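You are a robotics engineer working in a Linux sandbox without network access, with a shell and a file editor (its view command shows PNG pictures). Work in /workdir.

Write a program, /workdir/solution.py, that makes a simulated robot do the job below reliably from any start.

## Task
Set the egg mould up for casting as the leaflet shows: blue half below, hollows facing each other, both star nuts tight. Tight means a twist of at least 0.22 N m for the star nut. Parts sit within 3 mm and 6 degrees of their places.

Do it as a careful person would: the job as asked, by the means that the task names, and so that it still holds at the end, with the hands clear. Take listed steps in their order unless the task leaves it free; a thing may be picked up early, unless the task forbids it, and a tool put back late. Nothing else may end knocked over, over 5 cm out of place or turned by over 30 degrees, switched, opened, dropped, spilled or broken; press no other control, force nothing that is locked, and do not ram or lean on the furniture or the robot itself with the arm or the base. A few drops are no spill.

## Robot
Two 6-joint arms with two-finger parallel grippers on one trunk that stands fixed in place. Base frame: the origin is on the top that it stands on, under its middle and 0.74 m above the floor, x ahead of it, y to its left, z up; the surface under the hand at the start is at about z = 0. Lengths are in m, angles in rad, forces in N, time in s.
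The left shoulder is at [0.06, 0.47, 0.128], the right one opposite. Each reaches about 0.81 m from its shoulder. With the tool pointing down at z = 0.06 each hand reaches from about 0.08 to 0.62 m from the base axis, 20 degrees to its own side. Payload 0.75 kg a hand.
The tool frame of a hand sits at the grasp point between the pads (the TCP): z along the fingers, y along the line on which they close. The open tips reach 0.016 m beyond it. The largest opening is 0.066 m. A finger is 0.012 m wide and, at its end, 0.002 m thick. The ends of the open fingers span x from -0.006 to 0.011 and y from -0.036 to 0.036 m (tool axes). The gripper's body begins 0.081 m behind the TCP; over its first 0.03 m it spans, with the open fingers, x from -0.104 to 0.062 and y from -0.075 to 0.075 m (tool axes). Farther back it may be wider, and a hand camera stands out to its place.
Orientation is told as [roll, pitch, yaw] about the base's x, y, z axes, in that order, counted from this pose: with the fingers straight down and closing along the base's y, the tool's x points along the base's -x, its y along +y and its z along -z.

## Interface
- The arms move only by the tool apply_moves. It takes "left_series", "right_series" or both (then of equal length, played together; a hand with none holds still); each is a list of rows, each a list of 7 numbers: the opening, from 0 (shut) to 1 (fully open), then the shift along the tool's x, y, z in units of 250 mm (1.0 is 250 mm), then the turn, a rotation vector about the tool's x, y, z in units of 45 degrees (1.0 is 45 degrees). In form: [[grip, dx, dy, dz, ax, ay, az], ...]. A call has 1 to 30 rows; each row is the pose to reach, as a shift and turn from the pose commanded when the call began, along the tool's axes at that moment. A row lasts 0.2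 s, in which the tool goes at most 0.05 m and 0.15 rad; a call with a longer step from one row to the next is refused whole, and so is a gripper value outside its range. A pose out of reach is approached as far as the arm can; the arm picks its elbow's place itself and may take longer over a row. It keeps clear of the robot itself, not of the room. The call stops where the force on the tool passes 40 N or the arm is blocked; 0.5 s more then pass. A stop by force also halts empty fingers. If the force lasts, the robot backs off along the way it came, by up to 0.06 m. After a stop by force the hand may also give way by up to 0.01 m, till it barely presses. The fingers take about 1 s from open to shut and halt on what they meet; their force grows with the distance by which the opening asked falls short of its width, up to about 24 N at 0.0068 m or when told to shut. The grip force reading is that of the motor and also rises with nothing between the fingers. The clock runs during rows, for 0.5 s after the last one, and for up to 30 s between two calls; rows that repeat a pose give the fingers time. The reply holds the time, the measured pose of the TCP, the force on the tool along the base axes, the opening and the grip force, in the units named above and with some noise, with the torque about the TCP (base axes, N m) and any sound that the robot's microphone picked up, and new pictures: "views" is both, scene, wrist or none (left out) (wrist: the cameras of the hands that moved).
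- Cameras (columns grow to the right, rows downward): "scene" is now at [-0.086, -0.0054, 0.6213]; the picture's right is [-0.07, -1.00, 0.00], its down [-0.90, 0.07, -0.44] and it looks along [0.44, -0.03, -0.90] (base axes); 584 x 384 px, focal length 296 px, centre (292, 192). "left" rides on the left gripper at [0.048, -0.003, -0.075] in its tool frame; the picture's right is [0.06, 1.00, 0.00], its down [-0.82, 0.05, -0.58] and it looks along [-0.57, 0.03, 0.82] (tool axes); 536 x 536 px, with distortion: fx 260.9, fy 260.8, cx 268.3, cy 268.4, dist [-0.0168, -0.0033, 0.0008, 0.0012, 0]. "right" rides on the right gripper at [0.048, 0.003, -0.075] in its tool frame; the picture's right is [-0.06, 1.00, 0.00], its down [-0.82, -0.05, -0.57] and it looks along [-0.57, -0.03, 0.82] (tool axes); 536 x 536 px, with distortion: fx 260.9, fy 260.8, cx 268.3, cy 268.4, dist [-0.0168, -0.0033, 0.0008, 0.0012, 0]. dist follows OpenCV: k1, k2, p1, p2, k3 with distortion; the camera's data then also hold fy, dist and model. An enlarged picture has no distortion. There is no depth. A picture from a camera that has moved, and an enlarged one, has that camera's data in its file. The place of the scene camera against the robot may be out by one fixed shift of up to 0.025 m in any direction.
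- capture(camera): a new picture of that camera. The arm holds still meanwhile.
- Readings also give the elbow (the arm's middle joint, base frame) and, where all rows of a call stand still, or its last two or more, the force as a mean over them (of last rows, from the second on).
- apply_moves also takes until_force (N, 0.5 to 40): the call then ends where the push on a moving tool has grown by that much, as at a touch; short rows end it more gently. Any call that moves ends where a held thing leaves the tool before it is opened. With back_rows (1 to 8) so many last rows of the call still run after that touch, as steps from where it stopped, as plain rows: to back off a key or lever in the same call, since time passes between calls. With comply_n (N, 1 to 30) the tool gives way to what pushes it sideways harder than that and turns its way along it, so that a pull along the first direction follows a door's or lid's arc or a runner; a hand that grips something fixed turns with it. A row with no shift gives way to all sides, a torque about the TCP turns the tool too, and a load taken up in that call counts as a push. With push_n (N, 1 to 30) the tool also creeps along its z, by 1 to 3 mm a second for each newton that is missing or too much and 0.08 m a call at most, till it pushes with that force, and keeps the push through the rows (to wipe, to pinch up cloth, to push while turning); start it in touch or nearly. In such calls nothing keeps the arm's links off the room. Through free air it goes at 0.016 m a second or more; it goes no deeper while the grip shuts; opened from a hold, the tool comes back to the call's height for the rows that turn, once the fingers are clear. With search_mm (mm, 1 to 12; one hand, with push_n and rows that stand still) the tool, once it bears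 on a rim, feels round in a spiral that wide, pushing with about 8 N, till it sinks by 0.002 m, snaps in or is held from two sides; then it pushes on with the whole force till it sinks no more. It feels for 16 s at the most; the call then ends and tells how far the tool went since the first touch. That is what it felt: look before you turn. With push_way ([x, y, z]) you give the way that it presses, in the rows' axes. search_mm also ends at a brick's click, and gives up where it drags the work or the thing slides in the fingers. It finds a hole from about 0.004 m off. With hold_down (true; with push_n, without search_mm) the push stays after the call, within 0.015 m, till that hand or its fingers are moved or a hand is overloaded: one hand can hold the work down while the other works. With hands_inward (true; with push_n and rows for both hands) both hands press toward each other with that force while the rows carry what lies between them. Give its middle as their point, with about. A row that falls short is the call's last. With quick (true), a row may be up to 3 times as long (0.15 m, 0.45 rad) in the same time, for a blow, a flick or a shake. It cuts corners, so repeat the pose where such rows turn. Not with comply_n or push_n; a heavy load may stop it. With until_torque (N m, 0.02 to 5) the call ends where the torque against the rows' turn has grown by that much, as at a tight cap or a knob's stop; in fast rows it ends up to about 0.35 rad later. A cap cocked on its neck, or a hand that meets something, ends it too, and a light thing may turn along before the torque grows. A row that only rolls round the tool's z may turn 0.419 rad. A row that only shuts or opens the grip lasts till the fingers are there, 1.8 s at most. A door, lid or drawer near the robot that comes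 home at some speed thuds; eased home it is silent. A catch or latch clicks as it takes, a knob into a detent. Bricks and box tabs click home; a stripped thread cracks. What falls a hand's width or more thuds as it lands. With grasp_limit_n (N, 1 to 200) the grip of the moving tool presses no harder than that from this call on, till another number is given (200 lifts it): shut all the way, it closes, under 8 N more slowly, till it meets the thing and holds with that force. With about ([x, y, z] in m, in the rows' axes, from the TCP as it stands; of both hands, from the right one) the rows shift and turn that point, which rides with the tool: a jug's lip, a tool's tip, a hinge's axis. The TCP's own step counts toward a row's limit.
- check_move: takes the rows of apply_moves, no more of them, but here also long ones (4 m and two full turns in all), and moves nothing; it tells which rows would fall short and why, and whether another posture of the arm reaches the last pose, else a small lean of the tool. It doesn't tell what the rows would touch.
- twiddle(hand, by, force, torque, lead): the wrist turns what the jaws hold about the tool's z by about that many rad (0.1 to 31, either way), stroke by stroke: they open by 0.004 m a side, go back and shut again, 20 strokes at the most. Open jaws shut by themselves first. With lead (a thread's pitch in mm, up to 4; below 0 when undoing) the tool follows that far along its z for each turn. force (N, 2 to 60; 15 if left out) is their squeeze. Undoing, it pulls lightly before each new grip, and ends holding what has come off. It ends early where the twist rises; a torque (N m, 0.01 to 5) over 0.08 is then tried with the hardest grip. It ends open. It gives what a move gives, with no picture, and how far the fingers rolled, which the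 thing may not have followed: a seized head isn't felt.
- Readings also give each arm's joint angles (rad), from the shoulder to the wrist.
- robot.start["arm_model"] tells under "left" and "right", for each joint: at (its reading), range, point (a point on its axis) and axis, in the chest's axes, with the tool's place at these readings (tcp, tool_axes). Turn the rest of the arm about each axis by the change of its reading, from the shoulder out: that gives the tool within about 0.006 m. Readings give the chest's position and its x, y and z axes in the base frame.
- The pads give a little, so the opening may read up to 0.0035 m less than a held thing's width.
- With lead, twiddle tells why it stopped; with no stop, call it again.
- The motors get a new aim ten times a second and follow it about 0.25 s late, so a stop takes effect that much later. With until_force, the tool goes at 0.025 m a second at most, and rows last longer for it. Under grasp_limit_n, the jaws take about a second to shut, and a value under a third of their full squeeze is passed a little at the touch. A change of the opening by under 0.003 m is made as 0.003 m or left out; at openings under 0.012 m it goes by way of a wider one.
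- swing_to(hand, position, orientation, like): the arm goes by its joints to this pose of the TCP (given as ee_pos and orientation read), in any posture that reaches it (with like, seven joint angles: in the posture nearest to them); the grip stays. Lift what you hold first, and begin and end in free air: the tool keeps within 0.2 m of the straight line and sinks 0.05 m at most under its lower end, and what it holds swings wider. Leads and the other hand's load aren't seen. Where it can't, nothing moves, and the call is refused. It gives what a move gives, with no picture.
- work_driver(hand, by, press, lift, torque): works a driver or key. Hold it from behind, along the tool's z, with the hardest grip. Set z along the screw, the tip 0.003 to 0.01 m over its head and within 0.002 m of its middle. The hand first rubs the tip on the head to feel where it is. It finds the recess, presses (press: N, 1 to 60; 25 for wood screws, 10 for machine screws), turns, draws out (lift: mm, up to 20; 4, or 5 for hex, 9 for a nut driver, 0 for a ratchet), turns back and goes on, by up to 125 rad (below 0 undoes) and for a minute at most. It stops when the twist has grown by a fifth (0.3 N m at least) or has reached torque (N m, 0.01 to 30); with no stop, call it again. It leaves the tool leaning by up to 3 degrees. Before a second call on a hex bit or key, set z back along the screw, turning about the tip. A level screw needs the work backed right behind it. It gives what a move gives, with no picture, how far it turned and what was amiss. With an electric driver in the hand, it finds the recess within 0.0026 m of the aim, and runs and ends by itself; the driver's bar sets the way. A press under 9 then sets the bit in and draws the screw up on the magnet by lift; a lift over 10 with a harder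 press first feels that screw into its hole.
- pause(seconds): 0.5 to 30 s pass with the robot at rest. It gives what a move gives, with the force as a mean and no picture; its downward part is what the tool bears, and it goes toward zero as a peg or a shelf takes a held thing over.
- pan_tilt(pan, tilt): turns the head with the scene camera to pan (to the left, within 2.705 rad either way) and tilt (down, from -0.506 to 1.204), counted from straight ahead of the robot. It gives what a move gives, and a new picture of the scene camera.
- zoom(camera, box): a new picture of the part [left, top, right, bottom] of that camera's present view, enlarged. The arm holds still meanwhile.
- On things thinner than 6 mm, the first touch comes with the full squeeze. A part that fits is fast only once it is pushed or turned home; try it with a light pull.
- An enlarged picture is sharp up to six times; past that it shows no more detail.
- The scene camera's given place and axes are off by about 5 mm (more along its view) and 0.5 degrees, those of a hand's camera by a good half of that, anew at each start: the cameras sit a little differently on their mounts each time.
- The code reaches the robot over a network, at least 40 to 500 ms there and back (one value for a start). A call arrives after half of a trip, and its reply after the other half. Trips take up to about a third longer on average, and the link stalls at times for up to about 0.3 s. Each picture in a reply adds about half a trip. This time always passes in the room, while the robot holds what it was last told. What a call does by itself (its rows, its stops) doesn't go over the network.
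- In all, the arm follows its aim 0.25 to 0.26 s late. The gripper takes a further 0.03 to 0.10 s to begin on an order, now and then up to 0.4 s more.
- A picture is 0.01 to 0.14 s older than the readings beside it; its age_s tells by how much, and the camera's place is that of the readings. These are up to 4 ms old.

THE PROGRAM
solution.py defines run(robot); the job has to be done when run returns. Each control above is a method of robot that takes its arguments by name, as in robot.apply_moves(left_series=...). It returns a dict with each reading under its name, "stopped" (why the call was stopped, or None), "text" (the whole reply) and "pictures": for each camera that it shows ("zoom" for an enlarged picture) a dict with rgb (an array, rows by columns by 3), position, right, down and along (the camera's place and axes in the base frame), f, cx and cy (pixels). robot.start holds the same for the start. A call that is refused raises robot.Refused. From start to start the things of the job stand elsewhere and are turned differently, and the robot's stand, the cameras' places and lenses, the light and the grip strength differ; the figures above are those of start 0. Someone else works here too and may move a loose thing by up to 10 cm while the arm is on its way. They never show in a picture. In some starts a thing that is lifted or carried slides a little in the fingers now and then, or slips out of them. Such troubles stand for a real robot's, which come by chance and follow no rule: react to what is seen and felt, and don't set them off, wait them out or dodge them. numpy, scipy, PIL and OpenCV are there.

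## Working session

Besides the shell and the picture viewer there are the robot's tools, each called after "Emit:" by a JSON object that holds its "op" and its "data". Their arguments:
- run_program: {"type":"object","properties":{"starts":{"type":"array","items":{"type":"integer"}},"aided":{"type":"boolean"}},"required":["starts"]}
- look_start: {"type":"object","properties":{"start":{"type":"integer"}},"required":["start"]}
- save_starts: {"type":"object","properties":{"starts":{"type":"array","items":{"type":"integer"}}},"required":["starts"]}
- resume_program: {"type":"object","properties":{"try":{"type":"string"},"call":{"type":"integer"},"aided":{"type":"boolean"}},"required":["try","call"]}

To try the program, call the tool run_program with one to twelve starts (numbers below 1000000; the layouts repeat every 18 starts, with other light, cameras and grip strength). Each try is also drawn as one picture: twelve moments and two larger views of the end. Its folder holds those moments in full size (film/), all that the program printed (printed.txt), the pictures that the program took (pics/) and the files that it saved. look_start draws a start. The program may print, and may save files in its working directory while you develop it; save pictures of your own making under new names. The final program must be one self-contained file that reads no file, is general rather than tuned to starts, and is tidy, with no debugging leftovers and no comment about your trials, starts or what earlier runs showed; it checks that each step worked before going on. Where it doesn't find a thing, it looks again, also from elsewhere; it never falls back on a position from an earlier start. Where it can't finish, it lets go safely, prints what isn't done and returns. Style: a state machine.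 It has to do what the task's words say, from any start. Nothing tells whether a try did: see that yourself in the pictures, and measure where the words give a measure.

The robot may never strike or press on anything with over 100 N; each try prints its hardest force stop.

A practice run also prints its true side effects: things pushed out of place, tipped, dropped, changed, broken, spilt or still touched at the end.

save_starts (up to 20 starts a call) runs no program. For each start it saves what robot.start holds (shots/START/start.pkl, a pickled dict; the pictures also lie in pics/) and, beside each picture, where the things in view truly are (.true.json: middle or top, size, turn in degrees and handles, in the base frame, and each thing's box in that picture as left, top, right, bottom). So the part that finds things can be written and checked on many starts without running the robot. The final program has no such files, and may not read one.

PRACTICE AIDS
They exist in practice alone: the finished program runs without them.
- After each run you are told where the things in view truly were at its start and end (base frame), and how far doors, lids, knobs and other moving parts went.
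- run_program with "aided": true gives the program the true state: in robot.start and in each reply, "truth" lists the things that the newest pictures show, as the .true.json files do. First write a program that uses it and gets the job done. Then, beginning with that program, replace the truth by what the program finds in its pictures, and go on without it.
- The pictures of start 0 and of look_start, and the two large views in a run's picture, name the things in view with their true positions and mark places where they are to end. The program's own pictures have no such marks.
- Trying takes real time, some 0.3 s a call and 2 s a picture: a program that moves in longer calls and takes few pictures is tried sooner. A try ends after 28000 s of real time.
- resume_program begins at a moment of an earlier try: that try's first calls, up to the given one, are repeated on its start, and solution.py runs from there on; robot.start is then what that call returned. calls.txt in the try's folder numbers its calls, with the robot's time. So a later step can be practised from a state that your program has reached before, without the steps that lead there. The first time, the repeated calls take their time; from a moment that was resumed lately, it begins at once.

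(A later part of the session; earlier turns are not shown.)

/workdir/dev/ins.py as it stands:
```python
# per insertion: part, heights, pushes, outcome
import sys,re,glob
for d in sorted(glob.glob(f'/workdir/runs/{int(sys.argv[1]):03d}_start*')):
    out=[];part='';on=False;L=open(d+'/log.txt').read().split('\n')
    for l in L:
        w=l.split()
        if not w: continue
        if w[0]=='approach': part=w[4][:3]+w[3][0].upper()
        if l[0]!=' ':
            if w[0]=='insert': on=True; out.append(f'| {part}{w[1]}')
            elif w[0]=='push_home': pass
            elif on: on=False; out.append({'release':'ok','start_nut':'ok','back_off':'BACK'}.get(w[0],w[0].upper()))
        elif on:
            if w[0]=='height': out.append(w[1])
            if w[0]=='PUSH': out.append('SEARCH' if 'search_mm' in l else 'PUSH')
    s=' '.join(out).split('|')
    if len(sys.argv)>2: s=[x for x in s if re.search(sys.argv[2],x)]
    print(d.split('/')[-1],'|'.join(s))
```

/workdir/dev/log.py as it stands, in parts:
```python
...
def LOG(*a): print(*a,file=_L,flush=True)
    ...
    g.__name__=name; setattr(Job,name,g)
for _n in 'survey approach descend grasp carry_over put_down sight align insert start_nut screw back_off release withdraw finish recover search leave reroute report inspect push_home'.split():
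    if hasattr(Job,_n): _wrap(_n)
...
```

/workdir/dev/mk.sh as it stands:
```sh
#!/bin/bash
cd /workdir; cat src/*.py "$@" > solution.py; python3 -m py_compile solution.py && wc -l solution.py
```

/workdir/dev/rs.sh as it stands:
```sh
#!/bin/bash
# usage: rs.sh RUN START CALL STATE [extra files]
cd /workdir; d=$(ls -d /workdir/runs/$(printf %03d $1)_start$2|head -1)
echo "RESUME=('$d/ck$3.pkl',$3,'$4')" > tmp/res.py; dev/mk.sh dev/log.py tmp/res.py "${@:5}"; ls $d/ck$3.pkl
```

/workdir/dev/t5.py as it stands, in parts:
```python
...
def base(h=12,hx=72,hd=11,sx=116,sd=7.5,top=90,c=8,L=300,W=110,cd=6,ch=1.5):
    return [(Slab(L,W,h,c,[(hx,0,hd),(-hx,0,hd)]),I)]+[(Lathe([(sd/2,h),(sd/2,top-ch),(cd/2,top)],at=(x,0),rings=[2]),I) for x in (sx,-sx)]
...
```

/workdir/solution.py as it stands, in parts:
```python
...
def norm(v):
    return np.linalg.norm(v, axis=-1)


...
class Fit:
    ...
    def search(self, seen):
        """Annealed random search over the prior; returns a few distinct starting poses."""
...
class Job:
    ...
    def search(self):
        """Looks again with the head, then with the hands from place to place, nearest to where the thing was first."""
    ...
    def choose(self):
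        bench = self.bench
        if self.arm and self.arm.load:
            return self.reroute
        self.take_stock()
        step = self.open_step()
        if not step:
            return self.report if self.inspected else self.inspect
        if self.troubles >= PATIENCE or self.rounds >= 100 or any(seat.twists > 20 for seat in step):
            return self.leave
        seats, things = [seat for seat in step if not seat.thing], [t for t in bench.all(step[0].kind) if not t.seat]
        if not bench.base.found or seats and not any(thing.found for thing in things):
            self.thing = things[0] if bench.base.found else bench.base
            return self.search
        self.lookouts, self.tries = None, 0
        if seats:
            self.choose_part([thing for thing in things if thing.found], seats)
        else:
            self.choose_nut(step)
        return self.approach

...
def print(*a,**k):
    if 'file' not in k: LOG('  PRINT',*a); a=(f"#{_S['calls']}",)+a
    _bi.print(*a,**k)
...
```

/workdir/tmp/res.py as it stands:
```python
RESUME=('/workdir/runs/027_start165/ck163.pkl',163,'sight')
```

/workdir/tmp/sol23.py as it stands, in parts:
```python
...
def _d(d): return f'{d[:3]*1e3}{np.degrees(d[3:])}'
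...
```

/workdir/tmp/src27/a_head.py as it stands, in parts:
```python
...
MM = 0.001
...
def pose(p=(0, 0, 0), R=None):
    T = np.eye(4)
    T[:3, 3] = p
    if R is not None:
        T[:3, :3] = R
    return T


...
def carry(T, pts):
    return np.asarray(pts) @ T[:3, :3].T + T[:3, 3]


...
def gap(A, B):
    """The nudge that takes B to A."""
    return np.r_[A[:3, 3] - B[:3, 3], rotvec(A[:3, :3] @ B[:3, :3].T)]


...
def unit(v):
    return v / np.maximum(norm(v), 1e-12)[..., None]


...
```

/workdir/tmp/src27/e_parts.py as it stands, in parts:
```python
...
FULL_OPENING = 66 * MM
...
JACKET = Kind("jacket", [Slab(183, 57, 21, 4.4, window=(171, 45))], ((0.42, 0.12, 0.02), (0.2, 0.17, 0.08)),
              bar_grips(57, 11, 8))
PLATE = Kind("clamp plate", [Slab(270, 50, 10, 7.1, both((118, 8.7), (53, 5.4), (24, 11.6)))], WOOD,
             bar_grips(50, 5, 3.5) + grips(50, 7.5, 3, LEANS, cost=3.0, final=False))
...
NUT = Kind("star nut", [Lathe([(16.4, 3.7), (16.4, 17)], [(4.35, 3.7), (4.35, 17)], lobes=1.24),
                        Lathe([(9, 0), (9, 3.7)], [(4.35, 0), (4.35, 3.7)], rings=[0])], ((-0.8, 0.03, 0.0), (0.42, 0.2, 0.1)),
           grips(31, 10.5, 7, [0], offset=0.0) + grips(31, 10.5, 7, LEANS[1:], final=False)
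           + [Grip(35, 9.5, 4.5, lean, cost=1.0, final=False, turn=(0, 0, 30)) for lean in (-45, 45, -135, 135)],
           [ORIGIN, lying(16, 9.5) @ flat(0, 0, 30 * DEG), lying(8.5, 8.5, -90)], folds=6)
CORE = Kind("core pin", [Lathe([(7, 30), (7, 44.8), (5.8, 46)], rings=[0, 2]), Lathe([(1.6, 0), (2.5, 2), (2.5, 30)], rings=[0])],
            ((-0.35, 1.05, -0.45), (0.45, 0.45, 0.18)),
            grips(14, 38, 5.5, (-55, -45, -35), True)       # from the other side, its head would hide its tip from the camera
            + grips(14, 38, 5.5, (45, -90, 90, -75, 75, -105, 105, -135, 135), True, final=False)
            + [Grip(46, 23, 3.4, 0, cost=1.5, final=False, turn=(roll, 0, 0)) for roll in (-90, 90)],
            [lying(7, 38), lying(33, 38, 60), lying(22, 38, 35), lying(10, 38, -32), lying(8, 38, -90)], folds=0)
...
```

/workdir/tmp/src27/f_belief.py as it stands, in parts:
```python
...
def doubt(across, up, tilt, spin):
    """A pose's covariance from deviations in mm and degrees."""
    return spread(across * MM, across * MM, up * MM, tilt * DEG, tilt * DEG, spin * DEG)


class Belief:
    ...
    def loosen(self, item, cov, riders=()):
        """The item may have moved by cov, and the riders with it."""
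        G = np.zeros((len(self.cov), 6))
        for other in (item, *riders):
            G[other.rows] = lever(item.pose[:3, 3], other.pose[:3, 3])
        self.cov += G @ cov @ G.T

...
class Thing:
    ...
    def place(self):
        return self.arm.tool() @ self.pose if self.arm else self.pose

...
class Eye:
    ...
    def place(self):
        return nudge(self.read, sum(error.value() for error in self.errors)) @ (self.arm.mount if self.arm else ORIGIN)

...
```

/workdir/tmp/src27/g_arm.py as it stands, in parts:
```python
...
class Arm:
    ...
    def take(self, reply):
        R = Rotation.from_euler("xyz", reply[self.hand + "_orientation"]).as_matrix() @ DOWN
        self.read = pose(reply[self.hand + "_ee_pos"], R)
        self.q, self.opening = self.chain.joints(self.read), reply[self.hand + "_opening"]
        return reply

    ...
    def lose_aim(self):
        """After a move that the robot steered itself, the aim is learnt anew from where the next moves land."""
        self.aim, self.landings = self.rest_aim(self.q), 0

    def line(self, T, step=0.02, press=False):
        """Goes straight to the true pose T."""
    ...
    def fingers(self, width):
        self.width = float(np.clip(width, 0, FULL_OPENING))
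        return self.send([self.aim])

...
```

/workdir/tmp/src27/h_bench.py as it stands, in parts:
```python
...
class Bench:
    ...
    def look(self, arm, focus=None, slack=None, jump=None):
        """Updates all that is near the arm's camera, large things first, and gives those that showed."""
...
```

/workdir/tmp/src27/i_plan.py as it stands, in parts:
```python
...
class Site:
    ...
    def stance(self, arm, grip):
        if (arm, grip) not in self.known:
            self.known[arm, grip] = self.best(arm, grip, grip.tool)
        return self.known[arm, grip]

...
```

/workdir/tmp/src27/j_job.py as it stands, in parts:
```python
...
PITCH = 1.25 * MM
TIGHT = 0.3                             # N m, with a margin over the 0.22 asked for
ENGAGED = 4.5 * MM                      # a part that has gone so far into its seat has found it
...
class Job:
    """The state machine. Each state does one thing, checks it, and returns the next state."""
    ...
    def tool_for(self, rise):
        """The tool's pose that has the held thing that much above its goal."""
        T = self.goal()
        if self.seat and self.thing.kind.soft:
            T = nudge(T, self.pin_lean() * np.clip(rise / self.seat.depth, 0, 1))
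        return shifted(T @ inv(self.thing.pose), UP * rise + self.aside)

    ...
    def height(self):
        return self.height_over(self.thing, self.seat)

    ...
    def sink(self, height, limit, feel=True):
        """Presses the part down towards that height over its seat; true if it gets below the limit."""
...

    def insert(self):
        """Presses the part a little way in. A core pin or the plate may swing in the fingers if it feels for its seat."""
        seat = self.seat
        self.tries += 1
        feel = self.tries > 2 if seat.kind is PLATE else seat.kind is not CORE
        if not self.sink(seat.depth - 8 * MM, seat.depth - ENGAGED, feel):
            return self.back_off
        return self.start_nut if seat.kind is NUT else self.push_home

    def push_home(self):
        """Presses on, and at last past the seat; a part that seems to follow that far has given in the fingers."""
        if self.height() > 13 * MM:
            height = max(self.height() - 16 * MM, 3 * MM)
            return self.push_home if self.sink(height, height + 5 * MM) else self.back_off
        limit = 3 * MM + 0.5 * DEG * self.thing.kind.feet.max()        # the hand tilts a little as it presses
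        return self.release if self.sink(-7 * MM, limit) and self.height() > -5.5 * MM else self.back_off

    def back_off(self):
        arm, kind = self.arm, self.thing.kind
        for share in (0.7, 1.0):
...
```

View /workdir/tmp/a.png

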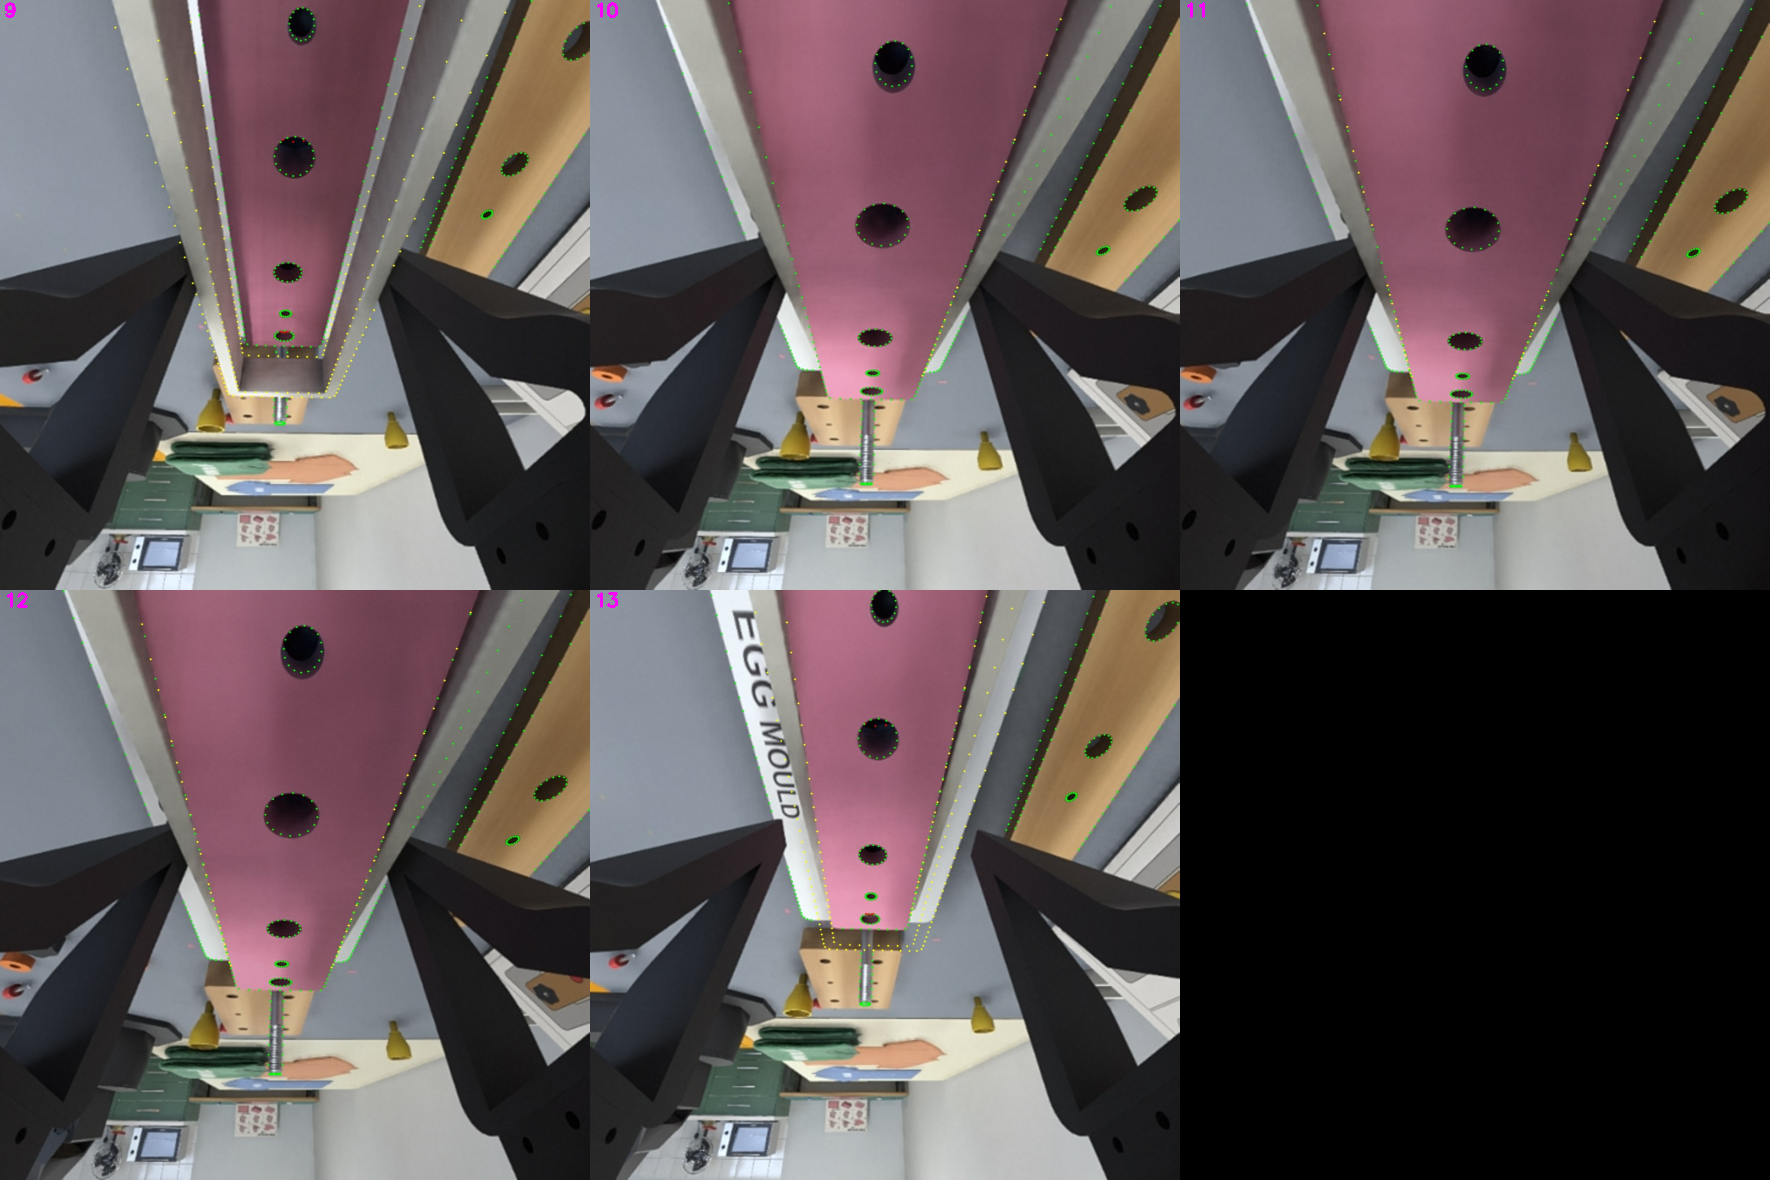

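```bash
cd /workdir && python3 - <<'EOF'
p='src/j_job.py'; s=open(p).read()
old=s[s.index('    def insert(self):'):s.index('    def push_home(self):')]
new='''    def insert(self):
        """Presses the part a little way in. Some parts may swing in the fingers if they feel for their seats."""
        seat = self.seat
        self.tries += 1
        feel = self.tries > 2 if seat.kind in (JACKET, PLATE) else seat.kind is not CORE
        if not self.sink(seat.depth - 8 * MM, seat.depth - ENGAGED, feel):
            return self.back_off
        return {NUT: self.start_nut, JACKET: self.check_level}.get(seat.kind, self.push_home)

    def check_level(self):
        """A jacket with one end caught on the mould goes down all the same, since it tips in the fingers."""
        self.bench.look(self.arm)
        if self.height() < self.seat.depth - 2 * MM:
            return self.push_home
        low, high = sorted(carry(self.thing.place(), JACKET.feet), key=lambda foot: foot[2])
        self.aside = self.aside + unit((high - low) * (1, 1, 0)) * 0.7 * MM
        return self.back_off

'''
s=s.replace(old,new); open(p,'w').write(s)
p='dev/log.py'; s=open(p).read(); s=s.replace("inspect push_home'","inspect push_home check_level'"); open(p,'w').write(s)
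p='dev/ins.py'; s=open(p).read(); s=s.replace("elif w[0]=='push_home': pass","elif w[0] in('push_home','check_level'): pass"); open(p,'w').write(s)
EOF
cat > tmp/x2.py <<'EOF'
OFFS=[(-1.2,0),(2.6,0),(-2,0),(0,0),(0.6,1.5)]
def _set(s):
    LOG('OFF',OFFS[0]); s.aside=s.bench.base.pose[:3,:2]@np.array(OFFS.pop(0))*MM
_si=Job.sight
def _p(s):
    if s.tries==0: _set(s)
    return _si(s)
_p.__name__='sight'; Job.sight=_p
def _again(s):
    s.arm.line(s.tool_for(s.site.rise),0.006); s.tries=0
    return s.sight if OFFS else None
_again.__name__='release'; Job.release=_again
def _rec(s): return None
_rec.__name__='recover'; Job.recover=_rec
EOF
dev/rs.sh 27 165 163 sight tmp/x2.py
```

```text
2266 solution.py
/workdir/runs/027_start165/ck163.pkl
```

Emit:
{"op": "resume_program", "data": {"try": "027_start165", "call": 163}}

```text
start 165: the program ran to its end; ended at 428 s after 131 calls; force stops 0; side effects: em jacket0 is still touched; picture: runs/033_start165/film.png
truly, at the start (base frame, m): lower mould half middle [0.304, 0.245, 0.011], turned -68.0 degrees; upper mould half middle [0.113, 0.194, 0.011], turned -3.0 degrees; clamp plate middle [0.432, 0.014, 0.005], turned -85.0 degrees; guide pin middle [0.281, -0.234, 0.03], turned -90.0 degrees; mould jacket middle [0.519, 0.351, 0.011], turned -126.0 degrees; spacer middle [0.084, -0.211, 0.005], turned 105.0 degrees; core pin middle [0.258, -0.442, 0.007], turned -134.0 degrees; pouring spout middle [0.24, -0.33, 0.025], turned -13.0 degrees; guide pin middle [0.335, -0.234, 0.03], turned -90.0 degrees; mould jacket middle [0.562, -0.286, 0.011], turned -179.0 degrees; spacer middle [0.194, -0.201, 0.005], turned -168.0 degrees; core pin middle [0.042, -0.278, 0.007], turned -57.0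 degrees; pouring spout middle [0.503, -0.415, 0.025], turned -39.0 degrees; star nut middle [0.343, 0.418, 0.009], turned 138.0 degrees; star nut middle [0.138, -0.155, 0.009], turned -99.0 degrees; pin block middle [0.308, -0.302, 0.012], turned -90.0 degrees
truly, at the end (base frame, m): lower mould half middle [0.324, -0.013, 0.031], turned 90.0 degrees; upper mould half middle [0.324, -0.013, 0.053], turned -90.0 degrees; clamp plate middle [0.432, 0.014, 0.005], turned -85.0 degrees; mould jacket middle [0.323, -0.013, 0.094], turned 90.0 degrees; spacer middle [0.084, -0.211, 0.005], turned 105.0 degrees; core pin middle [0.258, -0.442, 0.007], turned -134.0 degrees; pouring spout middle [0.24, -0.33, 0.025], turned -13.0 degrees; mould jacket middle [0.645, -0.328, 0.011], turned -179.0 degrees; spacer middle [0.194, -0.201, 0.005], turned -168.0 degrees; core pin middle [0.042, -0.278, 0.007], turned -57.0 degrees; pouring spout middle [0.503, -0.415, 0.025], turned -39.0 degrees; star nut middle [0.343, 0.418, 0.009], turned 138.0 degrees; star nut middle [0.138, -0.155, 0.009], turned -99.0 degrees; mould base middle [0.323, -0.012, 0.049], turned -90.0 degrees; leaflet middle [0.592, 0.022, 0.133], turned -87.0 degrees; pin block middle [0.308, -0.302, 0.012], turned -90.0 degrees
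```

```bash
cd /workdir && python3 dev/ins.py 33; grep -A3 "^check_level\|OFF\|EXC\|^back_off" runs/033_start165/log.txt | grep -v "base\|clamp\|pink" | cut -c1-160
```

```text
033_start165 | #178 36.2 41.3 28.0 12.5 6.5 SEARCH 2.5 2.5 OFF | #194 37.4 36.9 20.8 5.0 0.6 OFF | #214 36.8 45.1 BACK | #234 38.0 44.4 BACK | #251 37.1 41.1 24.4 9.1 -0.8 OFF | #267 36.3 36.0 19.8 4.6 0.5 OFF | #288 37.9 37.6 23.9 9.3 1.7 END
OFF (-1.2, 0)
sight #163 t0
    v1 held jacket ok s0.67 n194 u0.9 [ 0.5 -0.1 -0.4][-0.3 -0.0  0.1]
--
check_level #179 t273
    JUMP from s0.49
    v5 held jacket ok s0.79 n128 u0.7 [ 0.9  0.0 -0.3][-0.1  3.0 -0.0]
--
OFF (2.6, 0)
sight #186 t285
    JUMP from s0.61
    v7 held jacket ok s0.69 n193 u1.3 [ 0.6  0.1 -2.0][0.2 1.7 0.4]
--
check_level #195 t296
    v10 held jacket ok s0.79 n128 u1.2 [-0.1 -0.1  0.1][ 0.4 -0.2 -0.1]
--
OFF (-2, 0)
sight #200 t305
    v11 held jacket ok s0.70 n194 u1.8 [ 0.3 -0.1 -0.5][ 0.2  0.2 -0.3]
--
check_level #215 t324
    JUMP from s0.22
    v15 held jacket ok s0.83 n134 u1.1 [ 0.5  0.0 -0.4][-0.1  5.2 -0.1]
--
back_off #216 t324
    v16 held jacket ok s0.81 n135 u0.9 [0.1 0.0 0.0][-0.1  0.2  0.0]
--
check_level #235 t348
    JUMP from s0.35
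    v22 held jacket ok s0.81 n137 u1.0 [ 0.3  0.1 -0.2][-0.2  4.3  0.0]
--
back_off #236 t348
    v23 held jacket ok s0.81 n138 u1.1 [-0.2  0.1  0.2][-0.2  0.3  0.1]
--
check_level #252 t368
    JUMP from s0.45
    v29 held jacket ok s0.81 n136 u1.0 [ 0.2  0.1 -0.0][-0.3  3.2 -0.0]
--
OFF (0, 0)
sight #257 t377
    v30 held jacket ok s0.68 n199 u1.5 [-0.6 -0.1  0.3][ 0.3  0.3 -0.1]
--
check_level #268 t390
    v33 held jacket ok s0.81 n137 u0.6 [ 0.2  0.0 -0.1][-0.1  0.1  0.1]
--
OFF (0.6, 1.5)
sight #273 t399
    v34 held jacket ok s0.68 n205 u0.7 [-0.2 -0.0  0.1][ 0.1  0.2 -0.0]
--
check_level #289 t419
    v38 held jacket ok s0.78 n137 u0.3 [0.1 0.0 0.0][-0.1  0.1 -0.0]
```

```bash
cd /workdir && cat > dev/t30.py <<'EOF'
import sys,re,glob,os,importlib.util,numpy as np
os.chdir('/workdir/tmp')
spec=importlib.util.spec_from_file_location('solution','/workdir/solution.py'); S=importlib.util.module_from_spec(spec); sys.modules['solution']=S; spec.loader.exec_module(S)
import pickle
class Any:
    def __init__(s,*a,**k): pass
def load(path):
    class U(pickle.Unpickler):
        def persistent_load(s,i):
            if i in('robot','plan'): return None
            if i[0]=='K': return i[1:]
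            if i[0]=='C': return getattr(S,i[1:])
            return i
    return U(open(path,'rb')).load()
allr={}
for r in sys.argv[1:]:
  for d in sorted(glob.glob(f'/workdir/runs/{int(r):03d}_start*')):
    L=open(d+'/log.txt').read().split('\n'); part=None; ck=None; res=[]; st=''
    for l in L:
        w=l.split()
        if not w: continue
        if l[0]!=' ':
            st=w[0]
            if st=='approach': part=w[4]+w[3][0].upper(); lean=w[w.index('lean')+1]
            if st=='sight': ck=w[1][1:]; res=[]
            if st in('release','back_off') and res and part[:3] in('jac','pin','blu','cla'):
                j=load(f'{d}/ck{ck}.pkl'); R=j['arm'].read[:3,:3]; x=R[:,0]*(1,1,0); x/=np.linalg.norm(x); y=np.cross([0,0,1],x)
                res=np.array(res); free=res[res[:,2]>-5]
                if len(free): allr.setdefault(part,[]).append((free@x).mean())
                if part[:3]=='jac': print(d[-3:],part,st,'pitch %.0f'%np.degrees(np.arcsin(R[2,0])),np.round(res@x,1),np.round(res@y,1),res[:,2]); 
                res=[]
        elif st in('insert','push_home') and l.endswith('press'):
            m=re.search(r'left \[([^\]]*)\]',l); res.append([float(v) for v in m.group(1).split()])
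for k,v in allr.items(): print(k,len(v),np.mean(v).round(2),np.std(v).round(2))
EOF
python3 dev/t30.py 23 27
```

```text
144 jacketR release pitch -3 [-0.2 -0.3  0.3  0.7] [-0.2 -0.5  0.3  0.2] [ 0.7 -3.4  0.3 -8.0]
144 jacketL release pitch -12 [-0.5 -0.1  0.9] [-0.3 -0.5  0.6] [ 0.6 -0.4 -6.1]
145 jacketR release pitch 8 [-0.4 -1.0 -1.0 -1.8] [-0.8 -0.0  0.2  0.6] [ 2.1 -0.4 -0.4 -8.2]
145 jacketL release pitch -11 [ 0.3 -0.1  0.1] [0.5 0.1 1.3] [ -4.2  -0.7 -12.6]
147 jacketR release pitch -8 [-0.2 -0.1 -0.9  0.2] [ 0.1 -0.0 -0.3 -0.5] [-0.5 -0.8 -1.7 -6.6]
147 jacketL release pitch -10 [-0.2 -0.2  0.4] [0.0 0.1 0.4] [ 0.6 -0.2 -7.1]
148 jacketR release pitch -9 [1.3 0.5 0.1 0.5 1.4] [-0.3 -0.4  0.1  0.2 -0.3] [-3.8 -2.4 -0.5 -3.1 -7.5]
148 jacketL release pitch -12 [-0.8 -0.4  0.3] [0.2 1.0 0.8] [-0.3 -1.9 -7.0]
149 jacketR release pitch -1 [ 0.0 -0.3  0.0  0.6] [ 0.4  0.1  0.6 -0.1] [ 0.9 -0.1  0.2 -7.3]
149 jacketL release pitch -9 [-0.2 -0.9  0.4] [0.5 0.3 0.9] [-0.1 -1.2 -7.3]
150 jacketR release pitch -2 [ 0.1 -0.4 -1.6 -1.1] [-0.4 -0.7 -1.0 -1.1] [-0.0 -0.4 -1.8 -7.1]
150 jacketL release pitch -10 [-0.3 -0.4  0.7] [0.5 0.2 0.6] [ 0.2 -1.7 -7.9]
153 jacketR release pitch -1 [-0.6 -0.8 -1.0 -1.0] [-0.4 -0.1 -0.3 -0.8] [ 0.4 -0.1  0.4 -7.6]
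153 jacketL release pitch 10 [-0.5 -0.8 -2.2] [1.2 1.1 0.4] [-1.8 -2.5 -7.9]
156 jacketR release pitch -0 [-0.4 -0.7 -0.3  0.3] [1.0 0.8 1.0 0.3] [ 0.6  0.3  0.1 -8.2]
156 jacketL release pitch 27 [ 0.3  0.5 -1.9] [-0.5  0.0 -0.5] [ 0.0 -0.1 -8.5]
157 jacketR release pitch 0 [-0.5 -0.1  0.3  0.6] [-0.3 -0.2  0.2  0.3] [ 0.1 -0.9 -0.5 -7.4]
157 jacketL release pitch -8 [-1.8 -1.2 -0.0] [0.4 0.1 0.5] [ 0.8 -0.1 -7.6]
159 jacketR release pitch 1 [0.4 0.3 0.3 0.3] [-0.4  0.1  0.2  0.4] [-0.0 -0.1  0.4 -7.8]
159 jacketL release pitch 32 [-0.5  0.2 -1.8] [ 0.1 -0.4 -0.9] [ 0.4  1.1 -7.8]
160 jacketR release pitch 1 [-0.3 -0.4 -0.4  0.4] [-0.2 -0.5  0.4 -0.2] [-1.5 -1.5 -1.2 -7.4]
160 jacketL release pitch 27 [ 0.1 -1.8] [0.5 0.3] [ 2.5 -7.2]
161 jacketR release pitch -13 [-0.0 -0.6 -1.4 -0.6] [ 0.3  0.0 -1.4 -1.8] [ 0.1  0.3 -1.6 -7.7]
161 jacketL release pitch 8 [-0.1 -0.2 -1.6] [ 0.5  0.7 -0.0] [ 0.4 -0.5 -8.2]
162 jacketR back_off pitch -3 [0.3 0.4 0.7 1.6] [-0.3 -0.4 -0.3 -0.4] [ -2.8  -5.3  -7.6 -11.0]
162 jacketR release pitch -17 [-0.4 -0.1  0.4  1.0] [-0.0 -0.8  0.4 -0.2] [-0.5 -3.9 -0.6 -7.1]
162 jacketL release pitch -12 [-0.7 -0.9 -0.3] [0.0 0.4 0.7] [-0.3 -1.2 -8.1]
163 jacketR release pitch 8 [-0.3 -0.6 -1.1 -1.7] [-0.6 -0.1  0.4  0.9] [-2.7 -1.2 -1.2 -8.6]
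163 jacketL release pitch -12 [0.5 0.2 1.8] [-0.3  0.2  1.0] [-1.1 -1.5 -7.1]
165 jacketL back_off pitch -10 [0.4 0.2 1.4] [ 0.3 -0.0  0.3] [ -2.1  -3.9 -11.2]
165 jacketR release pitch -8 [-0.2  0.1 -0.4  0.2] [-0.0 -0.3 -0.0 -0.5] [ 0.2 -1.1 -0.9 -7.5]
165 jacketR release pitch -18 [0.1 0.2 1.2] [-0.3 -0.4 -0.6] [-0.8 -1.0 -7.5]
166 jacketR release pitch -9 [0.5 0.2 0.3 0.8] [ 0.1 -0.4 -0.0 -0.4] [-1.2  0.2 -0.7 -6.7]
166 jacketL release pitch -12 [-0.5 -0.0  0.8] [-0.4 -0.5  0.1] [ 1.3  1.1 -6.7]
167 jacketR release pitch -11 [-0.0  0.0 -0.4  1.2] [-0.1  0.0  0.0 -0.3] [-0.3 -0.7  1.5 -8.2]
167 jacketL release pitch -9 [-0.5 -0.7 -0.2] [ 0.4 -0.3  0.2] [-0.2 -0.2 -7.7]
168 jacketR release pitch -2 [-0.6 -0.6 -0.3  0.9] [ 0.5 -0.2 -0.1 -0.8] [-0.7  0.5  0.2 -7.4]
168 jacketL release pitch -9 [-0.3  0.4  0.9] [-0.1  0.2  0.7] [-0.9 -0.4 -6.9]
171 jacketR release pitch -1 [ 0.2  0.2 -0.4  0.5] [-0.7 -0.7 -0.4 -0.7] [-0.1 -0.2 -0.1 -7.3]
171 jacketL release pitch -10 [ 0.5 -0.4  1.4] [ 0.1 -0.1  0.1] [-0.9 -0.7 -7.4]
174 jacketR release pitch -0 [-0.4 -0.8 -0.7  0.3] [0.8 0.4 0.1 0.0] [ 0.8 -0.4 -1.0 -8.4]
174 jacketL release pitch 28 [-0.1 -0.7 -2.3] [ 0.1 -0.1 -0.4] [-0.1 -0.7 -8.2]
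175 jacketR release pitch 1 [-0.2 -0.2  0.0  0.7] [-0.5 -0.3  0.4  0.1] [-0.3 -1.5  0.1 -8.1]
175 jacketL release pitch -8 [0.3 0.2 0.6] [-0.1  0.5  0.4] [-3.1 -3.3 -7.9]
177 jacketR release pitch 2 [-0.2  0.0  0.4  1.2] [0.5 0.2 0.5 0.4] [-0.4 -0.8 -1.7 -7.6]
177 jacketL release pitch 32 [ 0.3  0.5 -1.0] [-0.5  0.2 -0.5] [ 0.2  0.4 -8.2]
178 jacketR release pitch 0 [ 0.0 -0.1 -0.2  0.4] [-0.2 -0.5  0.2  0.0] [-0.0 -1.4 -0.5 -7.3]
178 jacketL release pitch 28 [-0.0  0.1 -1.6] [ 0.2 -0.2 -0.5] [ 1.6  0.5 -7.3]
179 jacketR release pitch -3 [-0.0 -0.7 -0.7 -0.9] [0.3 0.1 0.2 0.5] [ 0.5  1.4 -0.6 -7.2]
179 jacketL release pitch 8 [-0.4 -0.2 -1.9] [ 0.3  0.4 -0.2] [ 0.6 -2.0 -7.5]
blueL 20 -0.17 0.43
pinkL 23 -0.2 0.47
jacketR 26 -0.21 0.37
jacketL 24 -0.2 0.44
clampR 18 0.16 0.37
clampL 6 0.39 0.49
blueR 4 0.28 0.88
pinkR 1 0.36 0.0
```

```bash
cd /workdir && cat dev/nut2.py; python3 dev/nut2.py 27 2>&1 | cut -c1-900 | head -40
```

```text
import sys,glob,ast
for d in sorted(glob.glob(f'/workdir/runs/{int(sys.argv[1]):03d}_start'+(sys.argv[2] if len(sys.argv)>2 else '*'))):
    calls=[l.split() for l in open(d+'/calls.txt') if l[0].isdigit()]
    dur=[(int(c[0]),float(c[1])-float(p[1])) for p,c in zip(calls,calls[1:]) if c[3]=='twiddle']
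    tw=[]
    for l in open(d+'/log.txt'):
        if l.startswith('    twiddle'):
            a,b=l.split('} {'); tw.append((ast.literal_eval(a[12:]+'}'),ast.literal_eval('{'+b)))
    print(d[-3:])
    for (n,t),(a,b) in list(zip(dur,tw))[:14]:
        print(f"  #{n} {a['hand']:5} by {a['by']:5.2f} rolled {b['fingers rolled']:5.2f} strokes {b['strokes']} {t:5.1f}s open {b['_opening']*1e3:.1f} {b.get('stopped','')[:28]}")
162
  #395 left  by 12.57 rolled 12.57 strokes 6  59.7s open 66.0 
  #421 right by 12.57 rolled 12.57 strokes 5  51.4s open 49.3 
  #434 left  by 15.08 rolled 15.08 strokes 7  63.4s open 49.3 
  #446 right by 15.08 rolled 15.08 strokes 7  63.6s open 49.3 
  #457 left  by 10.18 rolled 10.18 strokes 5  42.3s open 49.3 
  #468 right by 10.09 rolled 10.09 strokes 5  42.2s open 49.3 
  #482 left  by  5.03 rolled  2.58 strokes 3  16.7s open 52.0 the twist at the wrist rose 
  #494 right by  5.03 rolled  2.90 strokes 2  28.1s open 66.0 the force on the tool change
  #509 left  by  5.03 rolled  0.19 strokes 2  13.1s open 49.9 the twist at the wrist rose 
  #522 right by  5.03 rolled  0.00 strokes 2  14.0s open 49.3 the twist at the wrist rose 
  #534 right by  5.03 rolled  0.00 strokes 2  12.7s open 49.6 the twist at the wrist rose 
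163
  #345 right by 12.57 rolled 12.57 strokes 5  51.4s open 66.0 
  #373 left  by 12.57 rolled 12.57 strokes 5  51.6s open 49.3 
  #387 right by 15.08 rolled 15.08 strokes 6  55.1s open 49.3 
  #399 left  by 15.08 rolled 15.08 strokes 6  69.0s open 66.0 
  #413 right by  8.57 rolled  8.57 strokes 4  40.5s open 50.3 
  #427 left  by  5.82 rolled  5.81 strokes 3  25.3s open 66.0 
  #441 right by  5.03 rolled  5.03 strokes 3  19.8s open 49.3 
  #454 left  by  5.03 rolled  5.03 strokes 3  33.4s open 66.0 
  #466 right by  5.03 rolled  0.44 strokes 2  14.5s open 49.6 the twist at the wrist rose 
  #479 left  by  5.03 rolled  0.12 strokes 2  13.1s open 49.6 the twist at the wrist rose 
  #491 right by  5.03 rolled  0.10 strokes 2  14.2s open 49.6 the twist at the wrist rose 
  #504 left  by  5.03 rolled  0.19 strokes 2  14.5s open 49.3 the twist at the wrist rose 
165
  #446 left  by 12.57 rolled 12.57 strokes 5  50.9s open 49.2 
  #471 right by 12.57 rolled 12.57 strokes 6  51.5s open 48.4 
  #484 left  by 15.08 rolled 13.44 strokes 5  64.4s open 66.0 
  #496 right by 15.08 rolled 15.08 strokes 7  64.4s open 49.2 
  #509 left  by  7.74 rolled  7.73 strokes 4  29.9s open 49.2 
  #523 right by  7.92 rolled  7.92 strokes 5  39.7s open 51.6 
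  #535 left  by  5.03 rolled  5.03 strokes 3  32.1s open 66.0 
  #547 right by  5.03 rolled  5.03 strokes 3  21.0s open 49.2 
  #559 left  by  5.03 rolled  1.48 strokes 2  19.3s open 49.6 the twist at the wrist rose 
  #570 right by  5.03 rolled  0.54 strokes 2  16.7s open 52.0 the twist at the wrist rose 
  #582 left  by  5.03 rolled  2.30 strokes 3  56.7s open 0.0 the grip shut on nothing
  #593 right by  5.03 rolled  2.32 strokes 4  59.5s open 66.0 the twist at the wrist rose 
  #606 left  by  5.03 rolled  1.15 strokes 3  16.4s open 49.2 the twist at the wrist rose 
  #620 right by  5.03 rolled  0.98 strokes 2  16.2s open 50.0 the twist at the wrist rose 
```

```bash
cd /workdir && sed -i 's/\[:14\]/[:44]/' dev/nut2.py; python3 dev/nut2.py 27 165 | tail -28; python3 dev/nut2.py 27 178 | tail -20; grep -m2 "twiddle.*rose" runs/027_start165/log.txt | cut -c1-700
```

```text
165
  #446 left  by 12.57 rolled 12.57 strokes 5  50.9s open 49.2 
  #471 right by 12.57 rolled 12.57 strokes 6  51.5s open 48.4 
  #484 left  by 15.08 rolled 13.44 strokes 5  64.4s open 66.0 
  #496 right by 15.08 rolled 15.08 strokes 7  64.4s open 49.2 
  #509 left  by  7.74 rolled  7.73 strokes 4  29.9s open 49.2 
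  #523 right by  7.92 rolled  7.92 strokes 5  39.7s open 51.6 
  #535 left  by  5.03 rolled  5.03 strokes 3  32.1s open 66.0 
  #547 right by  5.03 rolled  5.03 strokes 3  21.0s open 49.2 
  #559 left  by  5.03 rolled  1.48 strokes 2  19.3s open 49.6 the twist at the wrist rose 
  #570 right by  5.03 rolled  0.54 strokes 2  16.7s open 52.0 the twist at the wrist rose 
  #582 left  by  5.03 rolled  2.30 strokes 3  56.7s open 0.0 the grip shut on nothing
  #593 right by  5.03 rolled  2.32 strokes 4  59.5s open 66.0 the twist at the wrist rose 
  #606 left  by  5.03 rolled  1.15 strokes 3  16.4s open 49.2 the twist at the wrist rose 
  #620 right by  5.03 rolled  0.98 strokes 2  16.2s open 50.0 the twist at the wrist rose 
  #634 left  by  5.03 rolled  1.19 strokes 4  25.7s open 49.2 the twist at the wrist rose 
  #648 right by  5.03 rolled  0.98 strokes 2  22.0s open 65.6 the twist at the wrist rose 
  #660 left  by  5.03 rolled  1.31 strokes 3  17.7s open 49.2 the twist at the wrist rose 
  #674 right by  5.03 rolled  0.54 strokes 2  14.2s open 51.6 the twist at the wrist rose 
  #685 left  by  5.03 rolled  1.06 strokes 3  19.0s open 49.6 the twist at the wrist rose 
  #696 left  by  5.03 rolled  0.10 strokes 2  12.6s open 49.2 the twist at the wrist rose 
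178
  #332 right by 12.57 rolled 12.57 strokes 5  52.5s open 49.5 
  #361 right by 12.57 rolled  5.27 strokes 5  64.2s open 65.8 
  #374 right by 15.08 rolled 15.08 strokes 6  64.0s open 49.2 
  #385 left  by 15.08 rolled  9.62 strokes 6  72.7s open 66.0 
  #400 right by  8.47 rolled  8.46 strokes 5  40.9s open 49.5 
  #413 left  by 15.08 rolled  7.71 strokes 5  69.7s open 66.0 
  #426 left  by  9.58 rolled  6.75 strokes 6  68.8s open 66.0 
  #440 right by  5.03 rolled  3.61 strokes 4  28.0s open 49.5 the twist at the wrist rose 
  #455 left  by  5.03 rolled  5.03 strokes 5  51.8s open 66.0 
  #466 right by  5.03 rolled  0.49 strokes 2  24.2s open 52.0 the twist at the wrist rose 
  #478 left  by  5.03 rolled  2.23 strokes 2  61.8s open 0.0 the grip shut on nothing
  #489 left  by  5.03 rolled  1.05 strokes 2  45.7s open 65.5 the twist at the wrist rose 
  #502 left  by  5.03 rolled  0.94 strokes 2  16.4s open 49.5 the twist at the wrist rose 
    STOPPED twiddle the twist at the wrist rose to the torque asked for
    twiddle {'hand': 'left', 'by': 5.026548245743669, 'lead': 1.25, 'torque': 0.3} {'stopped': 'the twist at the wrist rose to the torque asked for', '_contact_force': [-0.3, -0.8, 1.7], '_moment': [0.02, -0.03, -0.02], '_opening': 0.0496, 'fingers rolled': 1.484, 'strokes': 2}
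```

```bash
cd /workdir && grep -n "^approach #5[4-9]" runs/027_start165/log.txt; cat > tmp/x3.py <<'EOF'
FORCES=[15,15,60,60,15,15,60,60,15,15,60,60]
def _tw(s,turns):
    arm,nut,seat=s.arm,s.thing,s.seat; T=arm.read; t=_S['clock']; f=FORCES.pop(0)
    reply=arm.take(s.robot.twiddle(hand=arm.hand,by=float(2*np.pi*turns),lead=PITCH/MM,torque=TIGHT,force=f))
    arm.lose_aim(); arm.width=np.clip(arm.opening,s.stance.width,FULL_OPENING)
    s.bench.loosen(s.bench.base,doubt(2,0,0,1))
    LOG('TW',arm.hand,f,reply['fingers rolled'],reply['strokes'],round(_S['clock']-t),reply['stopped'],_d(gap(arm.read,T)))
Job.twist=_tw
_ch=Job.choose
def _c(s): return _ch(s) if FORCES else None
_c.__name__='choose'; Job.choose=_c
EOF
dev/rs.sh 27 165 572 approach tmp/x3.py
```

```text
1101:approach #549 t1194 left star nut seat lean 1 [322.3 101.8  90.9]
1133:approach #561 t1235 right star nut seat lean 1 [ 319.0 -134.7   91.0]
1164:approach #572 t1273 left star nut seat lean 1 [322.3 101.0  91.1]
1196:approach #584 t1351 right star nut seat lean 0 [ 319.5 -131.9   91.5]
1228:approach #595 t1428 left star nut seat lean 1 [311.8 106.4  91.1]
2263 solution.py
/workdir/runs/027_start165/ck572.pkl
```

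Emit:
{"op": "resume_program", "data": {"try": "027_start165", "call": 572}}

```text
start 165: the program ran to its end; ended at 1302 s after 349 calls; force stops 1, the hardest at 46 N; side effects: none; picture: runs/034_start165/film.png
truly, at the start (base frame, m): lower mould half middle [0.304, 0.245, 0.011], turned -68.0 degrees; upper mould half middle [0.113, 0.194, 0.011], turned -3.0 degrees; clamp plate middle [0.432, 0.014, 0.005], turned -85.0 degrees; guide pin middle [0.281, -0.234, 0.03], turned -90.0 degrees; mould jacket middle [0.519, 0.351, 0.011], turned -126.0 degrees; spacer middle [0.084, -0.211, 0.005], turned 105.0 degrees; core pin middle [0.258, -0.442, 0.007], turned -134.0 degrees; pouring spout middle [0.24, -0.33, 0.025], turned -13.0 degrees; guide pin middle [0.335, -0.234, 0.03], turned -90.0 degrees; mould jacket middle [0.562, -0.286, 0.011], turned -179.0 degrees; spacer middle [0.194, -0.201, 0.005], turned -168.0 degrees; core pin middle [0.042, -0.278, 0.007], turned -57.0 degrees; pouring spout middle [0.503, -0.415, 0.025], turned -39.0 degrees; star nut middle [0.343, 0.418, 0.009], turned 138.0 degrees; star nut middle [0.138, -0.155, 0.009], turned -99.0 degrees; pin block middle [0.308, -0.302, 0.012], turned -90.0 degrees
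truly, at the end (base frame, m): lower mould half middle [0.323, -0.013, 0.031], turned 90.0 degrees; upper mould half middle [0.322, -0.011, 0.053], turned -90.0 degrees; clamp plate middle [0.333, -0.008, 0.093], turned -85.0 degrees; mould jacket middle [0.323, -0.009, 0.053], turned 90.0 degrees; spacer middle [0.328, -0.063, 0.114], turned 178.0 degrees; core pin middle [0.258, -0.442, 0.007], turned -134.0 degrees; pouring spout middle [0.24, -0.33, 0.025], turned -13.0 degrees; guide pin middle [0.323, -0.086, 0.034], turned 27.0 degrees; mould jacket middle [0.321, 0.011, 0.069], turned -90.0 degrees; spacer middle [0.194, -0.201, 0.005], turned -168.0 degrees; core pin middle [0.042, -0.278, 0.007], turned -57.0 degrees; pouring spout middle [0.503, -0.415, 0.025], turned -39.0 degrees; star nut middle [0.322, 0.106, 0.093], turned 178.0 degrees; star nut middle [0.138, -0.155, 0.009], turned -99.0 degrees; mould base middle [0.323, -0.012, 0.049], turned -90.0 degrees; short clock hand middle [0.273, 0.602, 0.005], turned -90.0 degrees
#576 once: the star nut is not where it was
#590 inspect: the mould is not where it was
#603 inspect: the mould is not where it was
#616 inspect: the mould is not where it was
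#629 inspect: the mould is not where it was
#642 inspect: the mould is not where it was
#655 inspect: the mould is not where it was
#667 inspect: the mould is not where it was
#678 inspect: the mould is not where it was
#689 inspect: the mould is not where it was
#700 inspect: the mould is not where it was
#711 inspect: the mould is not where it was
#722 inspect: the mould is not where it was
#733 inspect: the mould is not where it was
#744 inspect: the mould is not where it was
#755 inspect: the mould is not where it was
#766 inspect: the mould is not where it was
#777 inspect: the mould is not where it was
#788 inspect: the mould is not where it was
#799 inspect: the mould is not where it was
#810 inspect: the mould is not where it was
#821 inspect: the mould is not where it was
#832 inspect: the mould is not where it was
#843 inspect: the mould is not where it was
#854 inspect: the mould is not where it was
#865 inspect: the mould is not where it was
#876 inspect: the mould is not where it was
#887 inspect: the mould is not where it was
#898 inspect: the mould is not where it was
#909 inspect: the mould is not where it was
#920 inspect: the mould is not where it was
#921 Not done: a star nut is not tight.
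#921 Not done: a star nut is not tight.
#921 Not done: a core pin is not in its place.
#921 Not done: a core pin is not in its place.
#921 Not done: a spout is not in its place.
#921 Not done: a spout is not in its place.
```

```bash
cd /workdir; grep "^TW\|EXC" runs/034_start165/log.txt | cut -c1-200
```

```text
  EXC Trouble('the star nut is not where it was')
  EXC Trouble('the mould is not where it was')
  EXC Trouble('the mould is not where it was')
  EXC Trouble('the mould is not where it was')
  EXC Trouble('the mould is not where it was')
  EXC Trouble('the mould is not where it was')
  EXC Trouble('the mould is not where it was')
  EXC Trouble('the mould is not where it was')
  EXC Trouble('the mould is not where it was')
  EXC Trouble('the mould is not where it was')
  EXC Trouble('the mould is not where it was')
  EXC Trouble('the mould is not where it was')
  EXC Trouble('the mould is not where it was')
  EXC Trouble('the mould is not where it was')
  EXC Trouble('the mould is not where it was')
  EXC Trouble('the mould is not where it was')
  EXC Trouble('the mould is not where it was')
  EXC Trouble('the mould is not where it was')
  EXC Trouble('the mould is not where it was')
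  EXC Trouble('the mould is not where it was')
  EXC Trouble('the mould is not where it was')
  EXC Trouble('the mould is not where it was')
  EXC Trouble('the mould is not where it was')
  EXC Trouble('the mould is not where it was')
  EXC Trouble('the mould is not where it was')
  EXC Trouble('the mould is not where it was')
  EXC Trouble('the mould is not where it was')
  EXC Trouble('the mould is not where it was')
  EXC Trouble('the mould is not where it was')
  EXC Trouble('the mould is not where it was')
  EXC Trouble('the mould is not where it was')
```

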